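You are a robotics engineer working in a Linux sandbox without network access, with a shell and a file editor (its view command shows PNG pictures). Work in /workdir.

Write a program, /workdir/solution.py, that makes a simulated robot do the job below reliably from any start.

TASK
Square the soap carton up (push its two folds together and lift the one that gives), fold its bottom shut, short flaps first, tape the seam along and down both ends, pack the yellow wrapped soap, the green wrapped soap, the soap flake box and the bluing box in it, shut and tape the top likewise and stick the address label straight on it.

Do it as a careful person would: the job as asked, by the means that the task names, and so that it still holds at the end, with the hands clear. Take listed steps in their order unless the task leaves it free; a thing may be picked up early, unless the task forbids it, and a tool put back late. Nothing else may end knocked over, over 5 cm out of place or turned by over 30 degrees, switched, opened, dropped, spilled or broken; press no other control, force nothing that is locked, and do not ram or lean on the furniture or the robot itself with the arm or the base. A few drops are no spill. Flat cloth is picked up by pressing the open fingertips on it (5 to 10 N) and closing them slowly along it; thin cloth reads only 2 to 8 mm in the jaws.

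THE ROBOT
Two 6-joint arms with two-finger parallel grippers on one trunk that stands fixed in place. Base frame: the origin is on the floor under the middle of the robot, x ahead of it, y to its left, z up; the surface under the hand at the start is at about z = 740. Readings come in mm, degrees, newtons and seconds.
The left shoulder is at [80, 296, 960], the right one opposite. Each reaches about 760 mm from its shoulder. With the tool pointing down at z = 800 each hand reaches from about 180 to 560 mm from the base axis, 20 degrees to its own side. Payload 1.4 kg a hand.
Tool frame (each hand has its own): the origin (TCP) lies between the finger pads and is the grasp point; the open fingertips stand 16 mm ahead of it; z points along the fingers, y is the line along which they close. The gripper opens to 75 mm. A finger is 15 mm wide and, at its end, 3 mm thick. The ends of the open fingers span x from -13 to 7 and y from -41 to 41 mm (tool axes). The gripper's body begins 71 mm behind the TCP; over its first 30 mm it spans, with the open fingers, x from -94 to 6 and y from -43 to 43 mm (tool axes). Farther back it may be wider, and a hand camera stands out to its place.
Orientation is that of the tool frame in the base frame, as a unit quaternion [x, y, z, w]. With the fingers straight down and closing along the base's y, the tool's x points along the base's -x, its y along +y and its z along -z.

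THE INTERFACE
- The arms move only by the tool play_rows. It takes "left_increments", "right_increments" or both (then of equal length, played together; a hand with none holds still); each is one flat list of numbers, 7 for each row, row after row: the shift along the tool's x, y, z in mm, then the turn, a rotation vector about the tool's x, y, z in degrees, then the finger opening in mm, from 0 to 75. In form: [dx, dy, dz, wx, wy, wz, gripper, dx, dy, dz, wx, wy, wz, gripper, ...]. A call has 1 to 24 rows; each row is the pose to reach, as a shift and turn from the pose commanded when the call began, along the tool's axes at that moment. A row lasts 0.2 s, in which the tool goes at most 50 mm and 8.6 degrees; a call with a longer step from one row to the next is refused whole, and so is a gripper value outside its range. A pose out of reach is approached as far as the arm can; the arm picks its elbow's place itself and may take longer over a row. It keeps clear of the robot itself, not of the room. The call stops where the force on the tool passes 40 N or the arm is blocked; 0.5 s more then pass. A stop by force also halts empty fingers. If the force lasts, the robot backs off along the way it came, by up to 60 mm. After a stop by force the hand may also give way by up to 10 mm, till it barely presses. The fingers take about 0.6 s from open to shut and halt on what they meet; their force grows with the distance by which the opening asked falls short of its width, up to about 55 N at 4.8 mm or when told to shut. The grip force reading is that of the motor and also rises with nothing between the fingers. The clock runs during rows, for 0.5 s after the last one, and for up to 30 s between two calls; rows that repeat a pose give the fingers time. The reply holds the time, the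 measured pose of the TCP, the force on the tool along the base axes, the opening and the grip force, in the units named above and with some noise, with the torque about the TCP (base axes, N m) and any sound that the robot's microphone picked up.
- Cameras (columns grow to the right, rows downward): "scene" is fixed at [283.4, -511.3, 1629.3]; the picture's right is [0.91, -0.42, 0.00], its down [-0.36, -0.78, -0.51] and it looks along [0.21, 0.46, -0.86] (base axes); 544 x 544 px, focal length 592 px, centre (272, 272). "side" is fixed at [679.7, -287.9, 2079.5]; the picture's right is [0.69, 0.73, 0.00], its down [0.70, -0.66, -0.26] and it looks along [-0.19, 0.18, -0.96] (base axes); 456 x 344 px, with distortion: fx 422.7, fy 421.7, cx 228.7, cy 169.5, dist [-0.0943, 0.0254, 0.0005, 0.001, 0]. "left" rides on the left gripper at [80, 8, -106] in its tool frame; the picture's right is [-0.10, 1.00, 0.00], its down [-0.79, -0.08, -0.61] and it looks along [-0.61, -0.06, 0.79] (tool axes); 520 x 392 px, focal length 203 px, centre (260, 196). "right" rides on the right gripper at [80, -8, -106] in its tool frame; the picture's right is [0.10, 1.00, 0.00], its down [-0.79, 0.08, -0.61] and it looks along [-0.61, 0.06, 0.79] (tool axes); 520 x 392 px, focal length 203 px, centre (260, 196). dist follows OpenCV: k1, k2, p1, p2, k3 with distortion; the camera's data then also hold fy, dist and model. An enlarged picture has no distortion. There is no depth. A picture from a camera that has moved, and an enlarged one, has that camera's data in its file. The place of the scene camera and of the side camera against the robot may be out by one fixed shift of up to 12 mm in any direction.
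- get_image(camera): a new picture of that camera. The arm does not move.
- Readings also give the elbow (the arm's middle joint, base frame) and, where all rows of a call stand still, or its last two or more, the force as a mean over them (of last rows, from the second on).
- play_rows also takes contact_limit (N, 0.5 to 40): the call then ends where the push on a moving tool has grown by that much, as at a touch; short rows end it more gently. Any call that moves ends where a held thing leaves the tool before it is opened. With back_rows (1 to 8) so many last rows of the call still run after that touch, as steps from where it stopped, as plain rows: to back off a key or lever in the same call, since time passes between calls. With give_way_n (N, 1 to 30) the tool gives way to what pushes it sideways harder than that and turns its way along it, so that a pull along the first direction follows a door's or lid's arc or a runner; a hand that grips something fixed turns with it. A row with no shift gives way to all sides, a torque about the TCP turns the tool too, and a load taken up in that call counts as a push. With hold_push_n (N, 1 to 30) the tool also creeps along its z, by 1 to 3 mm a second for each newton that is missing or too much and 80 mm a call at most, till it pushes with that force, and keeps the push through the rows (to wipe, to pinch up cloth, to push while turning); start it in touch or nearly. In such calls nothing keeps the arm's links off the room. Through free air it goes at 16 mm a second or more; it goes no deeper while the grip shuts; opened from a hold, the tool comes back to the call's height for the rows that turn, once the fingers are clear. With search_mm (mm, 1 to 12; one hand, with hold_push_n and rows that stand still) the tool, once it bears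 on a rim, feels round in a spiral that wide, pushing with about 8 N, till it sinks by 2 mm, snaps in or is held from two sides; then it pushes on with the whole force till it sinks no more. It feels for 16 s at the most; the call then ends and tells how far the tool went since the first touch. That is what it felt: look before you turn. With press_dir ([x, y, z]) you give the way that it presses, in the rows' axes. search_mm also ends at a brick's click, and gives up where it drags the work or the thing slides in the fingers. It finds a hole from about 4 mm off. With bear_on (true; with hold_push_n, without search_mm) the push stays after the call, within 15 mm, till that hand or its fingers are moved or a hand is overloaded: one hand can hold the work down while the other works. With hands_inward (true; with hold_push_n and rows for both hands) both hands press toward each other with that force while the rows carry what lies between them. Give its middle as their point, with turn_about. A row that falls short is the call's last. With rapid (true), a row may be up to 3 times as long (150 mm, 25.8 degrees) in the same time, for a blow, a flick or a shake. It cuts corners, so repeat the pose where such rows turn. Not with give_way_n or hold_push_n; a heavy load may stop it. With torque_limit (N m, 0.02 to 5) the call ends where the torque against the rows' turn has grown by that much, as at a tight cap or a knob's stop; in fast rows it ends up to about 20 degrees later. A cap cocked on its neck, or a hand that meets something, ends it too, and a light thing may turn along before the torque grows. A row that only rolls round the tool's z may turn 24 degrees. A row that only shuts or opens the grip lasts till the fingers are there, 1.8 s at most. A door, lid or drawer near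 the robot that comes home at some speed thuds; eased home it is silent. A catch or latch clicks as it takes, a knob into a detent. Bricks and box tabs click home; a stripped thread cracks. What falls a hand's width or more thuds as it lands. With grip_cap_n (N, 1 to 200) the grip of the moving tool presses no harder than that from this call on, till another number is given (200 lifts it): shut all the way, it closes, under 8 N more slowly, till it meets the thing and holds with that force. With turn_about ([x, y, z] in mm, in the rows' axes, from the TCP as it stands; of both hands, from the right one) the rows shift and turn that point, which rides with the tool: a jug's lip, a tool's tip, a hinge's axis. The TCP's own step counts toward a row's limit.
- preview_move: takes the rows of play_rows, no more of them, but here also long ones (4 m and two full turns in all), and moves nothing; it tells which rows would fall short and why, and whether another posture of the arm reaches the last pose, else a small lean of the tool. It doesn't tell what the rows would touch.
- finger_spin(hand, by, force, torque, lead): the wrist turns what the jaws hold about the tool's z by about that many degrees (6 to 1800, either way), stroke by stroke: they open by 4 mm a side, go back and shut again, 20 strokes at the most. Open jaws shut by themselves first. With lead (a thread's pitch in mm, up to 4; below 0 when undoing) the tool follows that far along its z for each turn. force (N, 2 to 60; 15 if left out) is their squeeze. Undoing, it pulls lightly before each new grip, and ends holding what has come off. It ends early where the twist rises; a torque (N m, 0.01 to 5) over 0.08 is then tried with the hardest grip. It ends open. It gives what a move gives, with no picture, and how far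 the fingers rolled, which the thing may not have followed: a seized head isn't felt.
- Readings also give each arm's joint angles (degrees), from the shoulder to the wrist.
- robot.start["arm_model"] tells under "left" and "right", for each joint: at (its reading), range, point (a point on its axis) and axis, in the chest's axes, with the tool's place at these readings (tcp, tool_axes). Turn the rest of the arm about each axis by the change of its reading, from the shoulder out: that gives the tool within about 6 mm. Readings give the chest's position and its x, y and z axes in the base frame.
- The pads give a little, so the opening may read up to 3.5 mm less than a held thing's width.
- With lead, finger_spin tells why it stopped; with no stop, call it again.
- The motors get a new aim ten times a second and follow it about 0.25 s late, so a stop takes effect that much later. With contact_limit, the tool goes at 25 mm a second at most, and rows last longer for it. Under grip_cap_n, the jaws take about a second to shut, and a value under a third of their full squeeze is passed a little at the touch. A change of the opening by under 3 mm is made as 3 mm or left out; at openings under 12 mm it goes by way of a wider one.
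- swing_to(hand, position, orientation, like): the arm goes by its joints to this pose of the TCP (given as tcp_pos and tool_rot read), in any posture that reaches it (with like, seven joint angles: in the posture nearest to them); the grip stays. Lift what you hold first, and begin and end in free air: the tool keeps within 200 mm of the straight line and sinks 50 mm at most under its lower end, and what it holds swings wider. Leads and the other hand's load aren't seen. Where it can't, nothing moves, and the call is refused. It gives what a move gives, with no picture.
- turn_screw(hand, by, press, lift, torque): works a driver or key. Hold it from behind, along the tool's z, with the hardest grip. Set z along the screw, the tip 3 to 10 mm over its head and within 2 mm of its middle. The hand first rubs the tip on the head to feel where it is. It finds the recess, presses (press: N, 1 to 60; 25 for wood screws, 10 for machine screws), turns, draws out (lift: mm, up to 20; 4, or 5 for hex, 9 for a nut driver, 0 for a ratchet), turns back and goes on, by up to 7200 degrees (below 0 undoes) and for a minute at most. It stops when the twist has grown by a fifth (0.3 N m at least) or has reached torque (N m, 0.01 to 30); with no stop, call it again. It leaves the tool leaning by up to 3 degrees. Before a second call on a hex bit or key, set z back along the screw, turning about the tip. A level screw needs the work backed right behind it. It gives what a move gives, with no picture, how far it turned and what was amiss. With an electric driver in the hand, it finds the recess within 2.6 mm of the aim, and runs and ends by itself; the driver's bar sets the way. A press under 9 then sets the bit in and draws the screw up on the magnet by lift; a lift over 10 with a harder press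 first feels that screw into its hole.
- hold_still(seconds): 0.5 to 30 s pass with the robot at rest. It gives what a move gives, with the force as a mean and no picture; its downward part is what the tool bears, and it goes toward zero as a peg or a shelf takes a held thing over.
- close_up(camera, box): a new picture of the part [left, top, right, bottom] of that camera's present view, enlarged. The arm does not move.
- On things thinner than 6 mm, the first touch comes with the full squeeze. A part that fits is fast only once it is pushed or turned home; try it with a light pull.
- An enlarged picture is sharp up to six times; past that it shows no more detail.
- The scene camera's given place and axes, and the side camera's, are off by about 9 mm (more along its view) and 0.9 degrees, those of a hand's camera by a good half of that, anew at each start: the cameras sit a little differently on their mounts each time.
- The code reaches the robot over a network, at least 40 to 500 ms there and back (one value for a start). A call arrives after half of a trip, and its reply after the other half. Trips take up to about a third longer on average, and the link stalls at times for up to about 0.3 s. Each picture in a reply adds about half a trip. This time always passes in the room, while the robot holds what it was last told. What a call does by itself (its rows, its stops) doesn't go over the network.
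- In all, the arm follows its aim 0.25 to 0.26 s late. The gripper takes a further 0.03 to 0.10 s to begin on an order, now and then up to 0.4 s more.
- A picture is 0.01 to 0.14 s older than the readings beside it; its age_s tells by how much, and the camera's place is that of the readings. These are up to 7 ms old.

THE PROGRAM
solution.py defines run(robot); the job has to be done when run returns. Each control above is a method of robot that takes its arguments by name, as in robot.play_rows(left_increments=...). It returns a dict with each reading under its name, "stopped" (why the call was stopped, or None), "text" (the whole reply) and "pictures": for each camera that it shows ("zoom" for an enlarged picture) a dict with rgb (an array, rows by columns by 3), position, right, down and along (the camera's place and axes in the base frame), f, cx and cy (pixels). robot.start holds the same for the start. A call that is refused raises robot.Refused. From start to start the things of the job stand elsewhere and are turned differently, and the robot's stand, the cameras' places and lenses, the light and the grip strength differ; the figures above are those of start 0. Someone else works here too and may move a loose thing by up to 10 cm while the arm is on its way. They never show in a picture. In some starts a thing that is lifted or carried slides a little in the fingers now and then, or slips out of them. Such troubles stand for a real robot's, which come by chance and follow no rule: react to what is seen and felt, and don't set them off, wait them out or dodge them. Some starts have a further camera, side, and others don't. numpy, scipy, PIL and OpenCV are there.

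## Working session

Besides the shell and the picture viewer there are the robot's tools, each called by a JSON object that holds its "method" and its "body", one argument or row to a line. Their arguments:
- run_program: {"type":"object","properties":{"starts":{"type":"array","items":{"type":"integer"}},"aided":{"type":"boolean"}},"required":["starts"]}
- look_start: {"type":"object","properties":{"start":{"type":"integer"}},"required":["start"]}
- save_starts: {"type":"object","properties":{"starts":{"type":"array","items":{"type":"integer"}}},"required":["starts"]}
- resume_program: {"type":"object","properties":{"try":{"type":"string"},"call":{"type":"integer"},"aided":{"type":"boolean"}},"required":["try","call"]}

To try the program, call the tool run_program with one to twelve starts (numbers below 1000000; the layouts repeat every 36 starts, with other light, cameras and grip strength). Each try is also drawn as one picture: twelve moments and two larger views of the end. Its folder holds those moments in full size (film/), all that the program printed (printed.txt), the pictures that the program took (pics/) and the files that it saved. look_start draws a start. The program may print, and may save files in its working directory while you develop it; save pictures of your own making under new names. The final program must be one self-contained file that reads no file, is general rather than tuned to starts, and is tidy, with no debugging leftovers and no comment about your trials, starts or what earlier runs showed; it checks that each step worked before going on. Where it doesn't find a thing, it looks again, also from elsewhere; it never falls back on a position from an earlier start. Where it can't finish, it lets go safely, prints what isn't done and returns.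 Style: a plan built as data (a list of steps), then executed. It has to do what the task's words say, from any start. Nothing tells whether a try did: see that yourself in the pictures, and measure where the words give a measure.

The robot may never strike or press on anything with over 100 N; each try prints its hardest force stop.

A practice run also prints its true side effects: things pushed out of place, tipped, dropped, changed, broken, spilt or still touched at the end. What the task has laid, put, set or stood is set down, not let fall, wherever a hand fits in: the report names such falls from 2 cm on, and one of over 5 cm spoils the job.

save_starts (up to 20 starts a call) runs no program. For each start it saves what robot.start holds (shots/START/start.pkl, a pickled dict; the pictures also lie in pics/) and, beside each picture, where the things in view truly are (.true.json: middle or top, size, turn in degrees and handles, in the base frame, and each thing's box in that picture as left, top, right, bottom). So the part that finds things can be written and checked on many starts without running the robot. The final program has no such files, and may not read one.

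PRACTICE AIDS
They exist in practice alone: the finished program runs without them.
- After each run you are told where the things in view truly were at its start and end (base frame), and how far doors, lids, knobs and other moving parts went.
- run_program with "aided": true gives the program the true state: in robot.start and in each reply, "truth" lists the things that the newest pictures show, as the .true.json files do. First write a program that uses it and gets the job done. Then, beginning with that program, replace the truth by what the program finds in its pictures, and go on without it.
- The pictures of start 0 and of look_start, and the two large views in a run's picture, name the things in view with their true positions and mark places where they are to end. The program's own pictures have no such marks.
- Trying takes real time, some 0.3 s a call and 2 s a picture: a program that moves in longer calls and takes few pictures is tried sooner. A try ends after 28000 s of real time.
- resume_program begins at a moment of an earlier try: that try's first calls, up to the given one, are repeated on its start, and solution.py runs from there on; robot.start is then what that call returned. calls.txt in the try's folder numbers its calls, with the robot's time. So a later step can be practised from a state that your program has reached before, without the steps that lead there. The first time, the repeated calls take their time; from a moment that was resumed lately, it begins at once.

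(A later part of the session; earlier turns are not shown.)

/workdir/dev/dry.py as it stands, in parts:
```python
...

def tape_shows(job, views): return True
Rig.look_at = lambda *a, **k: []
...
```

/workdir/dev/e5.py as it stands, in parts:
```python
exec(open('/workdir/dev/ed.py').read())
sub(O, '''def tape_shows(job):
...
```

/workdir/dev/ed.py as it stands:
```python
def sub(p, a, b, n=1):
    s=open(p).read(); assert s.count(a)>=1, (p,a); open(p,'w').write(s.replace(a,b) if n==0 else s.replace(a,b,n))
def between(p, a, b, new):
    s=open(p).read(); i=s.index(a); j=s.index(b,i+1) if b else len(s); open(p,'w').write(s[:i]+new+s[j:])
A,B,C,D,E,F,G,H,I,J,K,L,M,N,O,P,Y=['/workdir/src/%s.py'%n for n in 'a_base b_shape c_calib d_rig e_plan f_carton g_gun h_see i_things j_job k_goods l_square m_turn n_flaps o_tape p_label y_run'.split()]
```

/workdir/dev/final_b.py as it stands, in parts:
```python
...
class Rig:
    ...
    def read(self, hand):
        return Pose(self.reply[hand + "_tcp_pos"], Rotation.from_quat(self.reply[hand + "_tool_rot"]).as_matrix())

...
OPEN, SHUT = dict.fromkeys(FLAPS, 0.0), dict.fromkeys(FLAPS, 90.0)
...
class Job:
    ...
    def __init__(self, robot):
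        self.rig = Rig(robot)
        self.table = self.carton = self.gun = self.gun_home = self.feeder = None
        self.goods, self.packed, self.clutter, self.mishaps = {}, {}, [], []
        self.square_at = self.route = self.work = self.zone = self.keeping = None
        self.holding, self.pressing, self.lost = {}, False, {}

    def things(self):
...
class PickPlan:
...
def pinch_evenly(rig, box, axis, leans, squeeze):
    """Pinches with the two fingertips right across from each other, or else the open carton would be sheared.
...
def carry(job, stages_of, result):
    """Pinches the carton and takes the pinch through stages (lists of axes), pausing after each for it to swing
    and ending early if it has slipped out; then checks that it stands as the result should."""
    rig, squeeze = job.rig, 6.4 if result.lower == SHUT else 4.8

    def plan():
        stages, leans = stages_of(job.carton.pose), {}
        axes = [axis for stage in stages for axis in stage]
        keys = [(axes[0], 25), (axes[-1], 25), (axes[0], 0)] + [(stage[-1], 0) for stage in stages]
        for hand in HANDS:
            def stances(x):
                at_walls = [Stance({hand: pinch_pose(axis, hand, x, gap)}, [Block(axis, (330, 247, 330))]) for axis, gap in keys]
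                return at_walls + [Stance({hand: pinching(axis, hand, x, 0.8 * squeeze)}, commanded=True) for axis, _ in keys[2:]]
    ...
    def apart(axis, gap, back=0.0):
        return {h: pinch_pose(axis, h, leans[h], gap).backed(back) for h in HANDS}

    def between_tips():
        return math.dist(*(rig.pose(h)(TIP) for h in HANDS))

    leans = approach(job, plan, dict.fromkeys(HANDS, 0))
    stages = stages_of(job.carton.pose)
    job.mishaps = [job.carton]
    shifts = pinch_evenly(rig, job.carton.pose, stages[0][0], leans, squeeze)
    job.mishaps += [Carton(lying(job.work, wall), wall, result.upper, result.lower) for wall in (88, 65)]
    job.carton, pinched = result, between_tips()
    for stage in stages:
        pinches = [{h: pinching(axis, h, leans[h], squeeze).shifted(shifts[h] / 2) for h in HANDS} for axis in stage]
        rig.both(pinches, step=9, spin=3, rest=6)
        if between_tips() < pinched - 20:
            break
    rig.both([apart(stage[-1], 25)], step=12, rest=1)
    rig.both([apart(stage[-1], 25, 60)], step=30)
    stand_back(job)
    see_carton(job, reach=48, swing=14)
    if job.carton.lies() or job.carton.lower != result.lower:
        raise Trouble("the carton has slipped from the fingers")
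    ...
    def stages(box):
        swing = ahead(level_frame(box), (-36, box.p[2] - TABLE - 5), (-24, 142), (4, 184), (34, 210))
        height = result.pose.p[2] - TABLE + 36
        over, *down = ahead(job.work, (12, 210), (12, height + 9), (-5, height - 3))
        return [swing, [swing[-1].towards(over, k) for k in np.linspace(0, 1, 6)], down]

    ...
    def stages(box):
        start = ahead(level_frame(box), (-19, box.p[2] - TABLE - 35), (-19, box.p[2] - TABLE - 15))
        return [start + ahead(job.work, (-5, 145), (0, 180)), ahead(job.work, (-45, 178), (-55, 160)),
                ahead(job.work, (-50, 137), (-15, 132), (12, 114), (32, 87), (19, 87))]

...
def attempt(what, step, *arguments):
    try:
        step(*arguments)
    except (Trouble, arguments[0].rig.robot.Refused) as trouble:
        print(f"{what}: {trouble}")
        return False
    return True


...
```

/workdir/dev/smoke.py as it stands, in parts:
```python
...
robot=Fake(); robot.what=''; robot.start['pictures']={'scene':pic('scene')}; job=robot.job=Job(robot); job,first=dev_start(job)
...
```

```bash
cd /workdir && export OMP_NUM_THREADS=1 OPENBLAS_NUM_THREADS=1; sed -i 's/^def tape_shows(job, views): return True/def roll_in_hand(job): return np.zeros(2)\ndef tape_shows(job, views): return True/' dev/dry.py; (python3 dev/dry.py 30 > dev/dry.out 2>&1 &); python3 dev/cv.py 087 1048 -l 660 760; python3 dev/cv.py 087 1045 -l 560 720
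```

```text
317:663 318:664 319:665Z 320:665Z 321:665Z 322:667Z 323:667Z 324:667Z 325:676 326:676 327:676Z 328:677I 329:677I 330:680 331:682 332:684 333:687 334:689 335:690 336:691 337:692 338:694 339:695swing_to 340:696swing_to 341:702 342:703 343:703Z 344:703Z 345:704Z 346:713 347:714 348:714Z 349:714I 350:714I 351:717 352:719 353:721 354:724 355:726 356:730 357:734 358:739 359:741 360:742 361:748 362:750 363:750Z 364:750Z 365:750I 366:753Z 367:753Z 368:754Z
248:561 249:563 250:565 251:567 252:568 253:574 254:576 255:577Z 256:577Z 257:578Z 258:579Z 259:580Z 260:580Z 261:588 262:590 263:590Z 264:591I 265:591I 266:594 267:596 268:598 269:602 270:603 271:608 272:612 273:614 274:615 275:622 276:623 277:623Z 278:624Z 279:624Z 280:636 281:636Z 282:636Z 283:637Z 284:648 285:649 286:650 287:651Z 288:651Z 289:652Z 290:654I 291:654I 292:654I 293:686 294:686Z 295:687Z 296:687Z 297:689I 298:690I 299:690I
```

```bash
cd /workdir && grep -h -B3 -A4 "blocked" runs/0[678]*/log.txt | cut -c1-210 | grep -v "^--$" | head -70; python3 dev/cv.py 083 1033 -l 0 5000 | tr ' ' '\n' | grep -B14 swing | head -40 | tr '\n' ' '; cat runs/081*/printed.txt | sort | uniq -c
```

```text
  pinched l t=489 p [309.  -62.1 855.8] err [-16.9  35.  -41.9] [11.3  4.4 -1. ] F [-5.5  8.9  0.1] op 0.0 room 20
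  pinched r t=489 p [ 477.7 -264.3  854. ] err [ 27.2 -26.2 -12.9] [-5.3 -9.1 -0.4] F [ 3.5 -5.2 -1. ] op 0.0 room 20
    pinched TRUE [ 412.9 -147.6  877. ] yaw 41.3 top [   0    0 -100] walls 89.4 {'bb': 91, 'fb': 91, 'ft': 1, 'lb': 102, 'rb': 102}
STOP ['stops so far: 1', 'stopped in row 16 (left hand): the arm was blocked (hand on something outside); the commanded pose is now the measured one']
TROUBLE turn it upright stopped: stopped in row 16 (left hand): the arm was blocked (hand on something outside); the commanded pose is now the measured one [('turn_upright', 1980), ('carry', 1925), ('both', 613
   l t=494 p [341.9 -74.6 905. ] err [0. 0. 0.] [0. 0. 0.] F [0.1 0.2 0.4] op 0.0 room 33
   r t=494 p [ 501.8 -299.3  912.6] err [0. 0. 0.] [0. 0. 0.] F [-0.1 -0.2  0.3] op 0.0 room 18
   weak 0.04
  v0506_carton m=0.25 slr [ 387.  -217.4  828.4] 35.9 moved 64 90.0 wall 88  err [ 1.4 -2.7  0.4] -0.5 TRUE [ 385.5 -214.8  828.1] yaw 36.4 top [-80 -59   0] walls 89.4 {'bt': 1, 'fb': 91, 'ft': 1, 'lb': 100, '
  pinch left [ 52.4  29.8 -18.1] 0.0
  pinch right [ 59.   57.9 -17.9] 0.2
  v0526_carton m=0.27 slr [ 385.5 -212.9  828.4] 36.8 moved 5 0.9 wall 88  err [-0.1  1.8  0.2] 0.4 TRUE [ 385.5 -214.8  828.2] yaw 36.4 top [-80 -59   0] walls 89.4 {'bb': 91, 'fb': 91, 'lb': 100, 'rb': 98}
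STOP ['stops so far: 2', 'stopped in row 12 (left hand): the arm was blocked; the commanded pose is now the measured one']
TROUBLE turn it upright stopped: stopped in row 12 (left hand): the arm was blocked; the commanded pose is now the measured one [('turn_upright', 1978), ('stand_up', 1959), ('carry', 1920), ('pinch_evenly', 188
   l t=533 p [ 273.8 -123.4  832.6] err [0. 0. 0.] [0. 0. 0.] F [-1.  -1.4 -0.8] op 0.0 room 14
   r t=533 p [ 433.1 -348.5  831.1] err [0. 0. 0.] [0. 0. 0.] F [-0.7 -1.2 -0.9] op 0.0 room 24
   weak 0.21
  v0546_carton m=0.21 slr [ 384.  -215.2  828.4] 36.5 moved 3 0.3 wall 88  err [ 0.1 -2.7  0.4] 0.1 TRUE [ 383.8 -212.5  828.1] yaw 36.4 top [-80 -59   0] walls 89.4 {'bt': 1, 'fb': 91, 'ft': 1, 'lb': 100, 'rb'
  pinch left [ 51.2  29.  -17.6] 0.1
  pinch right [ 59.   58.3 -17.9] 0.1
  v0570_carton m=0.25 slr [ 383.2 -211.4  828.4] 36.5 moved 4 0.0 wall 88  err [-0.6  1.1  0.2] 0.1 TRUE [ 383.8 -212.6  828.2] yaw 36.4 top [-80 -59   0] walls 89.4 {'fb': 91, 'ft': 1, 'lb': 100, 'rb': 98}
STOP ['stops so far: 3', 'stopped in row 12 (left hand): the arm was blocked; the commanded pose is now the measured one']
TROUBLE turn it upright stopped: stopped in row 12 (left hand): the arm was blocked; the commanded pose is now the measured one [('turn_upright', 1978), ('stand_up', 1959), ('carry', 1920), ('pinch_evenly', 188
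   l t=577 p [ 272.7 -121.4  831.1] err [0. 0. 0.] [0. 0. 0.] F [ 0.3 -0.1 -0.8] op 0.0 room 16
   r t=577 p [ 430.3 -346.5  833. ] err [0. 0. 0.] [0. 0. 0.] F [ 0.5 -0.2 -1.5] op 0.0 room 24
   weak 0.22
  v0590_carton m=0.22 slr [ 384.  -212.9  828.4] 35.6 moved 2 0.9 wall 88  err [ 1.5 -2.6  0.2] -0.5 TRUE [ 382.5 -210.3  828.2] yaw 36.1 top [-81 -59   0] walls 89.4 {'bt': 1, 'fb': 91, 'ft': 1, 'rb': 98}
  pinch left [ 52.4  29.8 -18.1] 0.0
  pinch right [ 58.9  55.1 -18. ] 0.1
  v0606_carton m=0.26 slr [ 382.5 -208.4  828.4] 36.2 moved 5 0.6 wall 88  err [-0.   1.9  0.2] 0.1 TRUE [ 382.5 -210.3  828.2] yaw 36.1 top [-81 -59   0] walls 89.4 {'fb': 91, 'ft': 1, 'lb': 100, 'rb': 98}
STOP ['stops so far: 4', 'stopped in row 12 (left hand): the arm was blocked; the commanded pose is now the measured one']
TROUBLE turn it upright stopped: stopped in row 12 (left hand): the arm was blocked; the commanded pose is now the measured one [('turn_upright', 1978), ('stand_up', 1959), ('carry', 1920), ('pinch_evenly', 188
   l t=614 p [ 271.3 -118.6  831.7] err [0. 0. 0.] [0. 0. 0.] F [ 0.  -0.7 -0.1] op 0.0 room 15
   r t=614 p [ 428.6 -343.1  833. ] err [0. 0. 0.] [0. 0. 0.] F [ 0.8 -0.1  0.2] op 0.0 room 26
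  jump 10 plan lag 78 14.8 [-0.   2.9  1.9 10.   0.   0. ] lag 84 15.7 [-0.   3.3  1.9 10.6 -0.3  0. ] [-0.4  0.5 11.8] None
  jump 12 plan lag 94 17.7 [-0.   3.5  2.2 12.   0.   0. ] lag 98 18.5 [-0.1  3.9  2.2 12.5 -0.4 -0.1] [-1.5 -0.7 12.8] None
  jump 14 plan lag 109 20.7 [-0.   4.1  2.6 14.   0.   0. ] lag 112 21.4 [ 0.   4.1  2.5 14.8 -0.4  0. ] [ 0.4 -0.2 15. ] None
STOP ['stops so far: 1', 'stopped in row 21 (right hand): the arm was blocked (hand on something outside); the commanded pose is now the measured one']
  jump 17 plan lag 132 25.1 [-0.   4.9  3.2 17.   0.   0. ] lag 0 0.0 [0. 0. 0. 0. 0. 0.] [ 0.5 -0.6  0.8] stopped in row 21 (right hand): the arm was blocked (hand on something outside); the commanded pose is 
  creep 7 plan lag 55 10.3 [-0.   2.   1.3  7.   0.   0. ] lag 62 11.6 [-0.   2.6  1.4  7.7 -0.2 -0.2] [-0.3  0.4  7.2] None
  creep 8 plan lag 63 11.8 [-0.   2.3  1.5  8.   0.   0. ] lag 69 13.1 [-0.1  2.8  1.3  9.  -0.2 -0.1] [-0.7  0.5  8.2] None
  creep 9 plan lag 71 13.3 [-0.   2.6  1.7  9.   0.   0. ] lag 77 14.6 [-0.1  3.   1.5 10.1 -0.3 -0.2] [-0.4 -0.5 11.1] None
  creep 10 plan lag 78 14.8 [-0.   2.9  1.9 10.   0.   0. ] lag 83 15.8 [-0.   3.3  1.7 10.7 -0.1 -0. ] [-0.1  0.7 10.1] None
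  creep 12 plan lag 94 17.7 [-0.   3.5  2.2 12.   0.   0. ] lag 98 18.6 [-0.2  3.8  2.1 12.6 -0.4 -0.1] [-0.7 -0.4 12.9] None
STOP ['stops so far: 2', 'stopped in row 6 (right hand): the arm was blocked (hand on something outside); the commanded pose is now the measured one']
  creep 14 plan lag 109 20.7 [-0.   4.1  2.6 14.   0.   0. ] lag 0 0.0 [0. 0. 0. 0. 0. 0.] [ 0.4 -0.1  2.1] stopped in row 6 (right hand): the arm was blocked (hand on something outside); the commanded pose is 
   plan soap f right [ 11.7   5.8  -0.1 -14.3] 1.0
  v0800_thing m=0.66 sr [328.2  74.8 759. ] moved 5 0.7 soap flake box err [-0.7  4.   0. ] -1.1 tilt 0
   LAG r 116 F 16.4 put
STOP ['stops so far: 1', 'stopped in row 10 (right hand): the arm was blocked (hand on something outside); the commanded pose is now the measured one']
   LAG r 185 F 4.3 put
TROUBLE pack the soap flake box stopped: stopped in row 10 (right hand): the arm was blocked (hand on something outside); the commanded pose is now the measured one [('pack', 1767), ('put', 1622), ('go', 633), 
   l t=826 p [331.8 324.6 996.8] err [2.1 1.  0.5] [ 0.2 -0.4 -0. ] F [ 0.7 -0.4  0.7] op 73.0 room 15
   r t=826 p [ 490.2 -135.4  943.1] err [0. 0. 0.] [0. 0. 0.] F [-0.6 -0.2  4.3] op 50.6 room 45
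  put l t=842 p [335.1 325.3 996.8] err [3.3 0.7 0. ] [ 0.2 -0.7  0. ] F [-1.1 -1.9  0.7] op 73.0 room 15
  put r t=842 p [326.2  60.4 789.1] err [ 1.3 -1.7 29.7] [-0.2 -0.3 -0.1] F [ 0.6 -0.1 13.5] op 50.8 room 41
  gun c0 t=445 [  1.6 145.7 -66.7] op 22.0 rrrrrrrrr gun err [ 6.2 -9.   5.1] TRUE [ 404.2 -178.9  876. ] yaw 34.2
  gun c1 t=447 [  1.1 160.3 -58.6] op 22.0 rrrrrrrrr gun err [  7.3 -11.6   5. ] TRUE [ 404.2 -178.9  876. ] yaw 34.2
  gun c2 t=449 [  1.1 160.  -58.2] op 22.0 rrrrrrrrr gun err [  7.3 -11.7   4.4] TRUE [ 400.4 -173.   876. ] yaw 35.8
STOP ['heard: snap', 'stops so far: 1', 'stopped in row 14 (right hand): the arm was blocked; the commanded pose is now the measured one']
   LAG r 75 F 1.7 run_tape
TROUBLE tape the bottom stopped: stopped in row 14 (right hand): the arm was blocked; the commanded pose is now the measured one [('tape', 2540), ('run_tape', 2508), ('go', 633), ('follow', 615)]
   l t=454 p [411.3 -36.1 943.6] err [-59.2  24.5 -60.9] [ 7.8 22.5 -0.2] F [ 2.1 -0.3  0.1] op 0.0 room -29
   r t=454 p [ 384.4 -153.8 1140.4] err [0. 0. 0.] [0. 0. 0.] F [ 1.1  0.1 -1.3] op 22.0 room 32
  v0481_carton m=0.28 slr [ 403.  -176.   876.5] 35.7 moved 3 1.3   err [-0.8 -4.3  0.5] -0.5 TRUE [ 403.8 -171.7  876. ] yaw 36.2 top [   0    0 -100] walls 90.0 {'bb': 91, 'fb': 91, 'ft': 1, 'lb': 102, 'rb': 
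  v0486_carton m=0.27 slr [ 406.  -171.5  876.5] 37.6 moved 5 1.9   err [2.2 0.2 0.5] 1.4 TRUE [ 403.8 -171.7  876. ] yaw 36.2 top [   0    0 -100] walls 90.0 {'bb': 91, 'fb': 91, 'ft': 1, 'lb': 102, 'rb': 102}
  gun c0 t=1116 [  1.7 144.3 -65. ] op 22.0 rrrrrrrrrrsr gun err [ 3.9 -7.5  5.4] TRUE [ 441.8 -167.2  792. ] yaw 29.8
  gun c1 t=1117 [ -0.9 160.1 -59.6] op 22.0 rrrrrrrrrrsr gun err [  3.7 -10.7   3.7] TRUE [ 441.8 -167.2  792. ] yaw 29.8
  gun c2 t=1120 [ -0.9 160.  -59.5] op 22.0 rrrrrrrrrrsr gun err [ 4.2 -9.9  3.8] TRUE [ 441.8 -167.1  792. ] yaw 29.8
STOP ['heard: snap', 'stops so far: 1', 'stopped in row 14 (right hand): the arm was blocked; the commanded pose is now the measured one']
222:478Z 223:478Z 224:478Z 225:486 226:486Z 227:486I 228:487I 229:490 230:492 231:494 232:494 233:495 234:496 235:498 236:499swing_to 237:499swing_to       1 Not done: pack the yellow wrapped soap; pack the green wrapped soap; pack the soap flake box; pack the bluing box; set the packed carton in its place; fold the top's short flaps; fold the top's far long flap; fold the top's near long flap; tape the top; put the tape gun back; stick the label on; check the label
     11 The carton is packed, taped and labelled.
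      1 fold the top's near long flap: the carton is not to be seen as it should stand
      3 look again: the carton is not to be seen as it should stand
      1 pack the bluing box: stopped: stopped in row 4 (right hand): the held thing left the tool; the commanded pose is now the measured one
      1 pack the green wrapped soap: stopped: stopped in row 4 (left hand): the held thing left the tool; the commanded pose is now the measured one
      1 pack the soap flake box: stopped: stopped in row 4 (left hand): the held thing left the tool; the commanded pose is now the measured one
      3 pack the yellow wrapped soap: no way to take hold of the yellow wrapped soap
      1 pack the yellow wrapped soap: stopped: stopped in row 4 (right hand): the held thing left the tool; the commanded pose is now the measured one
      3 pack the yellow wrapped soap: the carton is not to be seen as it should stand
      1 put the tape gun back: stopped: stopped in row 2 (right hand): the force on the tool passed its limit at 40 N (the readings are from after the stop); the commanded pose is now the measured one
      2 tape the top: stopped: stopped in row 11 (left hand): the arm was blocked (hand on something outside); the commanded pose is now the measured one
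      1 tape the top: stopped: stopped in row 12 (left hand): the arm was blocked (hand on something outside); the commanded pose is now the measured one
      1 tape the top: stopped: stopped in row 18 (left hand): the arm was blocked; the commanded pose is now the measured one
      3 tape the top: the tape does not run the whole way
      2 turn it upright: stopped: stopped in row 11 (left hand): the arm was blocked; the commanded pose is now the measured one
      1 turn it upright: the carton is not to be seen as it should stand
```

```bash
cd /workdir && H=400 C=4 python3 dev/cv.py 087 1045:277-283,287-292
```

```text
12
```

View /workdir/dev/t.png

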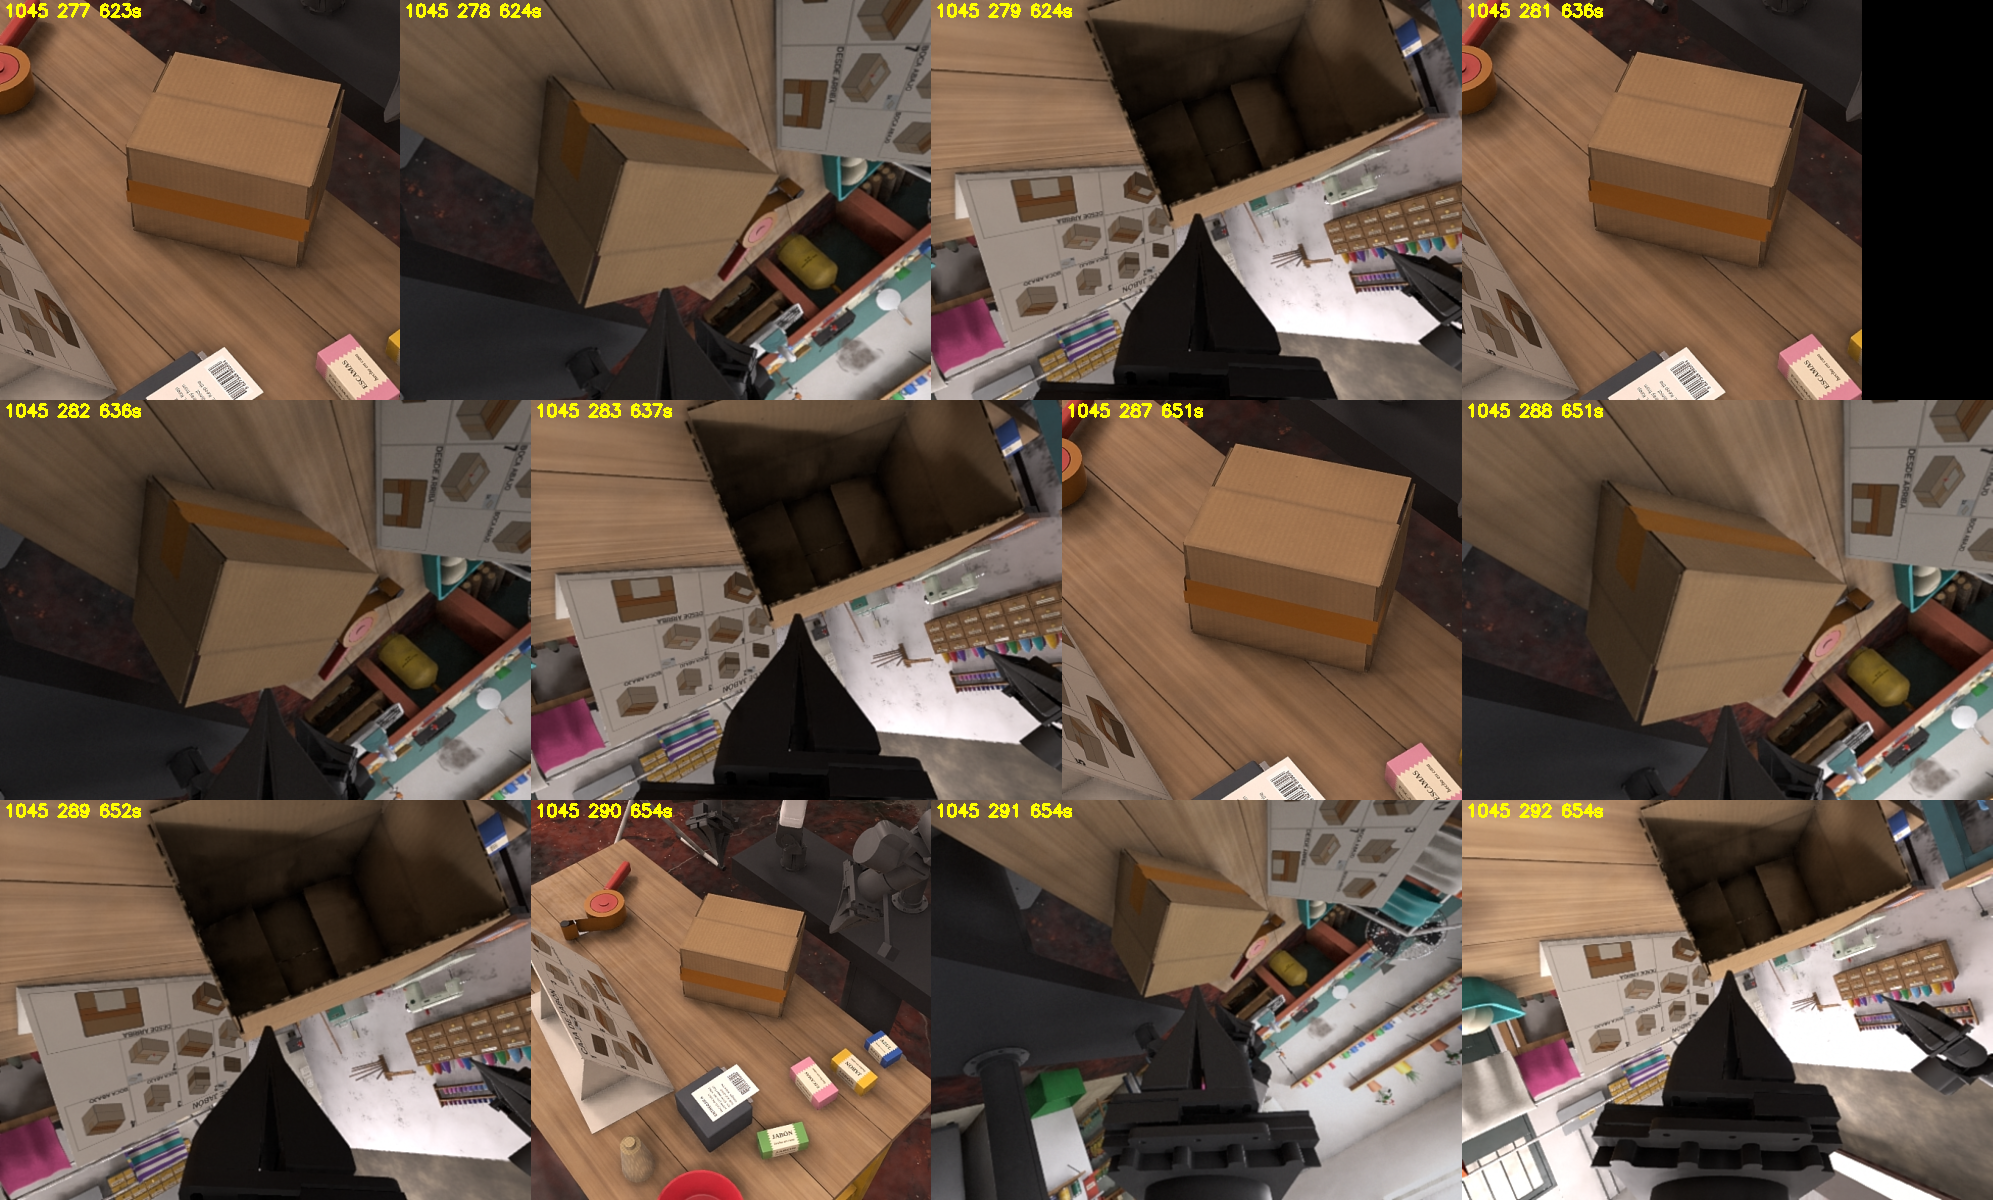

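```bash
cd /workdir && export OMP_NUM_THREADS=1 OPENBLAS_NUM_THREADS=1; cat dev/dry.out; cat > dev/e6.py <<'E'
exec(open('/workdir/dev/ed.py').read())
sub(M, '''    rig, squeeze = job.rig, 6.4 if result.lower == SHUT else 4.8
''', '''    rig, squeeze = job.rig, job.firmness * (6.4 if result.lower == SHUT else 4.8)
''')
sub(M, '''    job.mishaps = [job.carton]
    shifts = pinch_evenly(rig, job.carton.pose, stages[0][0], leans, squeeze)
''', '''    job.mishaps = [job.carton]
    try:
        shifts = pinch_evenly(rig, job.carton.pose, stages[0][0], leans, squeeze)
    except Trouble:
        job.firmness = max(job.firmness - 0.06, 0.8)
        raise
''')
sub(M, '''then checks that it stands as the result should."""''', '''then checks that it stands as the result should.
    After a pinch that fails, which a firm one may do by stalling an arm, the next is a little lighter."""''')
sub(J, '''        self.holding, self.pressing, self.lost = {}, False, {}
''', '''        self.holding, self.pressing, self.lost, self.firmness = {}, False, {}, 1.0
''')
sub(Y, "except (Trouble, arguments[0].rig.robot.Refused) as trouble:", "except (Trouble, ValueError, arguments[0].rig.robot.Refused) as trouble:")
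E
python3 dev/e6.py; (python3 dev/dry.py 8 > dev/dry2.out 2>&1 &) ; python3 dev/dry.py 30; sleep 5; cat dev/dry2.out; ./mkfinal; diff dev/final_b.py solution.py; cat dev/smoke.py | head -30
```

```text
layout 30 sim 764 s, 106 pics, cpu 64 y* s* g s b 
   square the carton up: {'r~gun': -2} 
   turn it upright: {'l~robot': -19} 
   TROUBLE fold the top's short flaps: the fingertip has slid off the right flap ['fold_short_flaps']
layout 8 sim 796 s, 112 pics, cpu 65 y* s* y g s b 
   TROUBLE fold the top's short flaps: the fingertip has slid off the right flap ['fold_short_flaps']
unused attr angle 331
2834 solution.py
08:29:06
1272c1272
<     """The block of one of the goods, lying flat or else on its side near one of these places (on what bears it),
---
>     """The block of one of the goods, lying flat, on its side or on its end near one of these places (on what bears it),
1274c1274,1275
<     colour, (length, width, height) = GOODS[name]
---
>     colour, flat = GOODS[name]
>     ways = (flat, Pose(flat[2] / 2 * UP)), (flat[[0, 2, 1]], Pose(flat[1] / 2 * UP)), (flat, Pose(flat[0] / 2 * UP, ry(-90)))
1276,1277c1277,1278
<     for size, place in itertools.product((vec(length, width, height), vec(length, height, width)), places):
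<         pose, match = best_fit(views, good_model(colour, size), [place.shifted(size[2] / 2 * UP)], 110, reach, 90, screens)
---
>     for (size, resting), place in itertools.product(ways, places):
>         pose, match = best_fit(views, good_model(colour, size), [place @ resting], 110, reach, 90, screens)
1329c1330
<         self.holding, self.pressing, self.lost = {}, False, {}
---
>         self.holding, self.pressing, self.lost, self.firmness = {}, False, {}, 1.0
1528c1529,1536
< def both_ways(good):
---
> def on_end(good):
>     return good.pose.R[2, 0] > 0.5
> 
> 
> def ways_round(good):
>     """The same block in each frame in which it can be taken."""
>     if on_end(good):
>         return [Block(good.pose @ Pose(R=rx(a)), np.abs(rx(a) @ good.size)) for a in (0, 180, 90, 270)]
1567c1575
<                for way in both_ways(good) for pitch in (6, 22))
---
>                for way in ways_round(good) for pitch in (6, 22))
1571c1579,1580
<     """How a hand takes one of the goods: which way round, where, and leaning how far there and in the carton."""
---
>     """How a hand takes one of the goods: which way round, where, and leaning how far there and in the carton.
>     One that stands on end is taken aslant, so that it can be laid flat."""
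1574,1575c1583,1585
<         plans = []
<         for good in both_ways(job.goods[name]):
---
>         plans, upended = [], on_end(job.goods[name])
>         most_lean = 0.1 if upended else 22
>         for good in ways_round(job.goods[name]):
1578c1588
<                 for stance in grasp_stances(hand, good, grasp, limited(x[2], 22)):
---
>                 for stance in grasp_stances(hand, good, grasp, limited(x[2], most_lean)):
1584c1594
<             usual = (8 + 4 * to_pack, 4 * to_pack, 0, -SLOTS[name] / 5)
---
>             usual = (20, 46, 0, 0) if upended else (8 + 4 * to_pack, 4 * to_pack, 0, -SLOTS[name] / 5)
1588c1598,1599
<         self.grasp, self.lean, self.packing_lean = good_grasp(self.good.size, *x[:2]), limited(x[2], 22), x[3]
---
>         self.grasp, self.lean, self.packing_lean = good_grasp(self.good.size, *x[:2]), limited(x[2], most_lean), x[3]
>         self.laying = good_grasp(self.good.size, x[0], min(x[1], 48))
1632c1643
<     job.take_up(hand, name, Pose(pose.inv()(rig.pose(hand).p) * (1, 0, 1), grasp.R), balls)
---
>     job.take_up(hand, name, Pose(pose.inv()(rig.pose(hand).p) * (1, 0, 1), plan.laying.R), balls)
1729c1740
<         plan = strained > EASY and attempt < 5 and slide_plan(job, name)
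---
>         plan = strained > EASY and attempt < 5 and not on_end(job.goods[name]) and slide_plan(job, name)
1772c1783
<     if not free_spot(job, name, PickPlan(job, name, "left").grasp, for_right):
---
>     if not free_spot(job, name, PickPlan(job, name, "left").laying, for_right):
1782c1793
<     while others and not free_spot(job, name, PickPlan(job, name, "left").grasp, True):
---
>     while others and not free_spot(job, name, PickPlan(job, name, "left").laying, True):
1930c1941
<         if in_way(job, name) or worth_moving and free_spot(job, name, PickPlan(job, name, "left").grasp, False):
---
>         if in_way(job, name) or worth_moving and free_spot(job, name, PickPlan(job, name, "left").laying, False):
2070,2071c2081,2083
<     and ending early if it has slipped out; then checks that it stands as the result should."""
<     rig, squeeze = job.rig, 6.4 if result.lower == SHUT else 4.8
---
>     and ending early if it has slipped out; then checks that it stands as the result should.
>     After a pinch that fails, which a firm one may do by stalling an arm, the next is a little lighter."""
>     rig, squeeze = job.rig, job.firmness * (6.4 if result.lower == SHUT else 4.8)
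2094c2106,2110
<     shifts = pinch_evenly(rig, job.carton.pose, stages[0][0], leans, squeeze)
---
>     try:
>         shifts = pinch_evenly(rig, job.carton.pose, stages[0][0], leans, squeeze)
>     except Trouble:
>         job.firmness = max(job.firmness - 0.06, 0.8)
>         raise
2125,2126c2141,2143
<     """Lifted near its nearer end, the lying carton swings to hang by that end, and is set down so."""
<     result = at_work(job, job.carton.lower)
---
>     """Lifted near its nearer end, the lying carton swings to hang by that end, and is set down so.
>     It is drawn back as it rises if its far end would sweep over something."""
>     result, things = at_work(job, job.carton.lower), np.vstack([block.dots() for block in job.obstacles("carton")])
2129c2146,2148
<         swing = ahead(level_frame(box), (-36, box.p[2] - TABLE - 5), (-24, 142), (4, 184), (34, 210))
---
>         frame = level_frame(box)
>         back = 20 * sum(clearances(things, [span(frame, (0, far), (-125, 125), (0, 100))]).min() < 8 for far in (180, 163, 146))
>         swing = ahead(frame, (-36, box.p[2] - TABLE - 5), (-24 - 0.3 * back, 142), (4 - 0.7 * back, 184), (34 - back, 210))
2216c2235
<     Tells whether it has come to rest on the flap."""
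---
>     Gives how much higher it has come to rest than it would on the flat flap."""
2232c2251
<     return -14 < height < 8
---
>     return height
2254a2274
>     height = keep_down(job, poses["right"]) if job.packed else 0
2257,2258d2276
<     elif not keep_down(job, poses["right"]):
<         doubtful.append("right")
2261a2280,2284
>     if height < -15:
>         job.carton.upper["right"] = 20.0
>         raise Trouble("the fingertip has slid off the right flap")
>     if height > 8:
>         doubtful.append("right")
2572,2573c2595,2597
< def tape_shows(job):
<     """Whether tape is seen all along the seam and well down both ends, more orange or shinier than the card beside it."""
---
> def tape_shows(job, views):
>     """Whether tape is seen all along the seam and well down both ends, more orange or shinier than the card beside it.
>     At the rim of a glare it has the colour of card, so a lone spot on the seam may lack."""
2578c2602
<     views, contrasts = job.rig.look_at(job.carton.pose.p, 380), []
---
>     contrasts = []
2582c2606
<         contrast = np.maximum(excess[:, 0] - excess[:, 2], excess[:, 0])
---
>         contrast = np.maximum(excess[:, 0] - excess[:, 2], excess.max(1))
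2588c2612,2613
<     return ((best > 0.12) | np.isinf(best)).all()
---
>     on_seam, on_ends = np.split(np.isfinite(best) & (best < 0.12), [8])
>     return not (on_ends.any() or (on_seam[1:] & on_seam[:-1]).any())
2604,2606c2629,2633
<     if not (tape_shows(job) and unbroken):
<         see_carton(job, *LONG_FLAPS)
<         raise Trouble("the tape does not run the whole way")
---
>     if unbroken and (tape_shows(job, job.rig.look_at(job.carton.pose.p, 380)) or tape_shows(job, look_from_elsewhere(job))):
>         return
>     stand_back(job)
>     see_carton(job, *LONG_FLAPS)
>     raise Trouble("the tape does not run the whole way")
2790c2817
<     except (Trouble, arguments[0].rig.robot.Refused) as trouble:
---
>     except (Trouble, ValueError, arguments[0].rig.robot.Refused) as trouble:
# runs the real vision calls and dev hooks against a kinematic robot that replays survey pictures
src=open('/workdir/dev/dry.py').read().split("def survey_stub")[0]
exec(src); V=1; DEV.notes=True
D=pickle.load(open('runs/057_start31/survey.pkl','rb')); Q={c:[v for v in D['views'] if v['camera']==c] for c in CAMERAS}; cnt=dict.fromkeys(CAMERAS,0)
TR=[t for L in [D['start']]+D['truth'] for t in ((L.get('things') if isinstance(L,dict) else L) or [])]
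def pic(c):
    v=Q[c][cnt[c]%len(Q[c])]; cnt[c]+=1; p,R=v['told']
    return dict(rgb=v['rgb'],f=v['f'],cx=v['centre'][0],cy=v['centre'][1],position=p,right=R[:,0],down=R[:,1],along=R[:,2])
Fake.get_image=lambda s,camera: dict(pictures={camera:pic(camera)},truth=TR,text='')
def close_up(s,camera,box):
    p=pic(camera); l,t,r,b=box; h,w=p['rgb'].shape[:2]; assert 0<=l<r<=w and 0<=t<b<=h,box; k=w/(r-l)
    p.update(rgb=cv2.resize(p['rgb'][t:b,l:r],None,fx=k,fy=k),f=p['f']*k,cx=(p['cx']-l)*k,cy=(p['cy']-t)*k); return dict(pictures={'zoom':p},truth=TR,text='')
Fake.close_up=close_up
os.makedirs('/tmp/smoke',exist_ok=True); os.chdir('/tmp/smoke')
robot=Fake(); robot.what=''; robot.start['pictures']={'scene':pic('scene')}; job=robot.job=Job(robot); job,first=dev_start(job)
survey(job); dev_done(job,0,'find the things')
print(see_carton(job,'far')); g=job.goods['bluing box']; print(see_close(job,good_model('blue',g.size),g.pose,110,'left')); print(find_gun_again(job)); print(see_close(job,label_model(),job.feeder,180,'left'))
dev_note(job,'x'); job.holding['right']=('gun',FOR_TAPING); dev_gun(job,'mid'); job.holding={}
job.mishaps=[Carton(lying(job.carton.front(),40),40)]; job.carton=Carton(lying(job.carton.front(),88),88); see_carton(job); print(job.carton.wall); print(search(job,find_label,'label').p); print(attempt('x',check_label,job)); let_go(job)
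```

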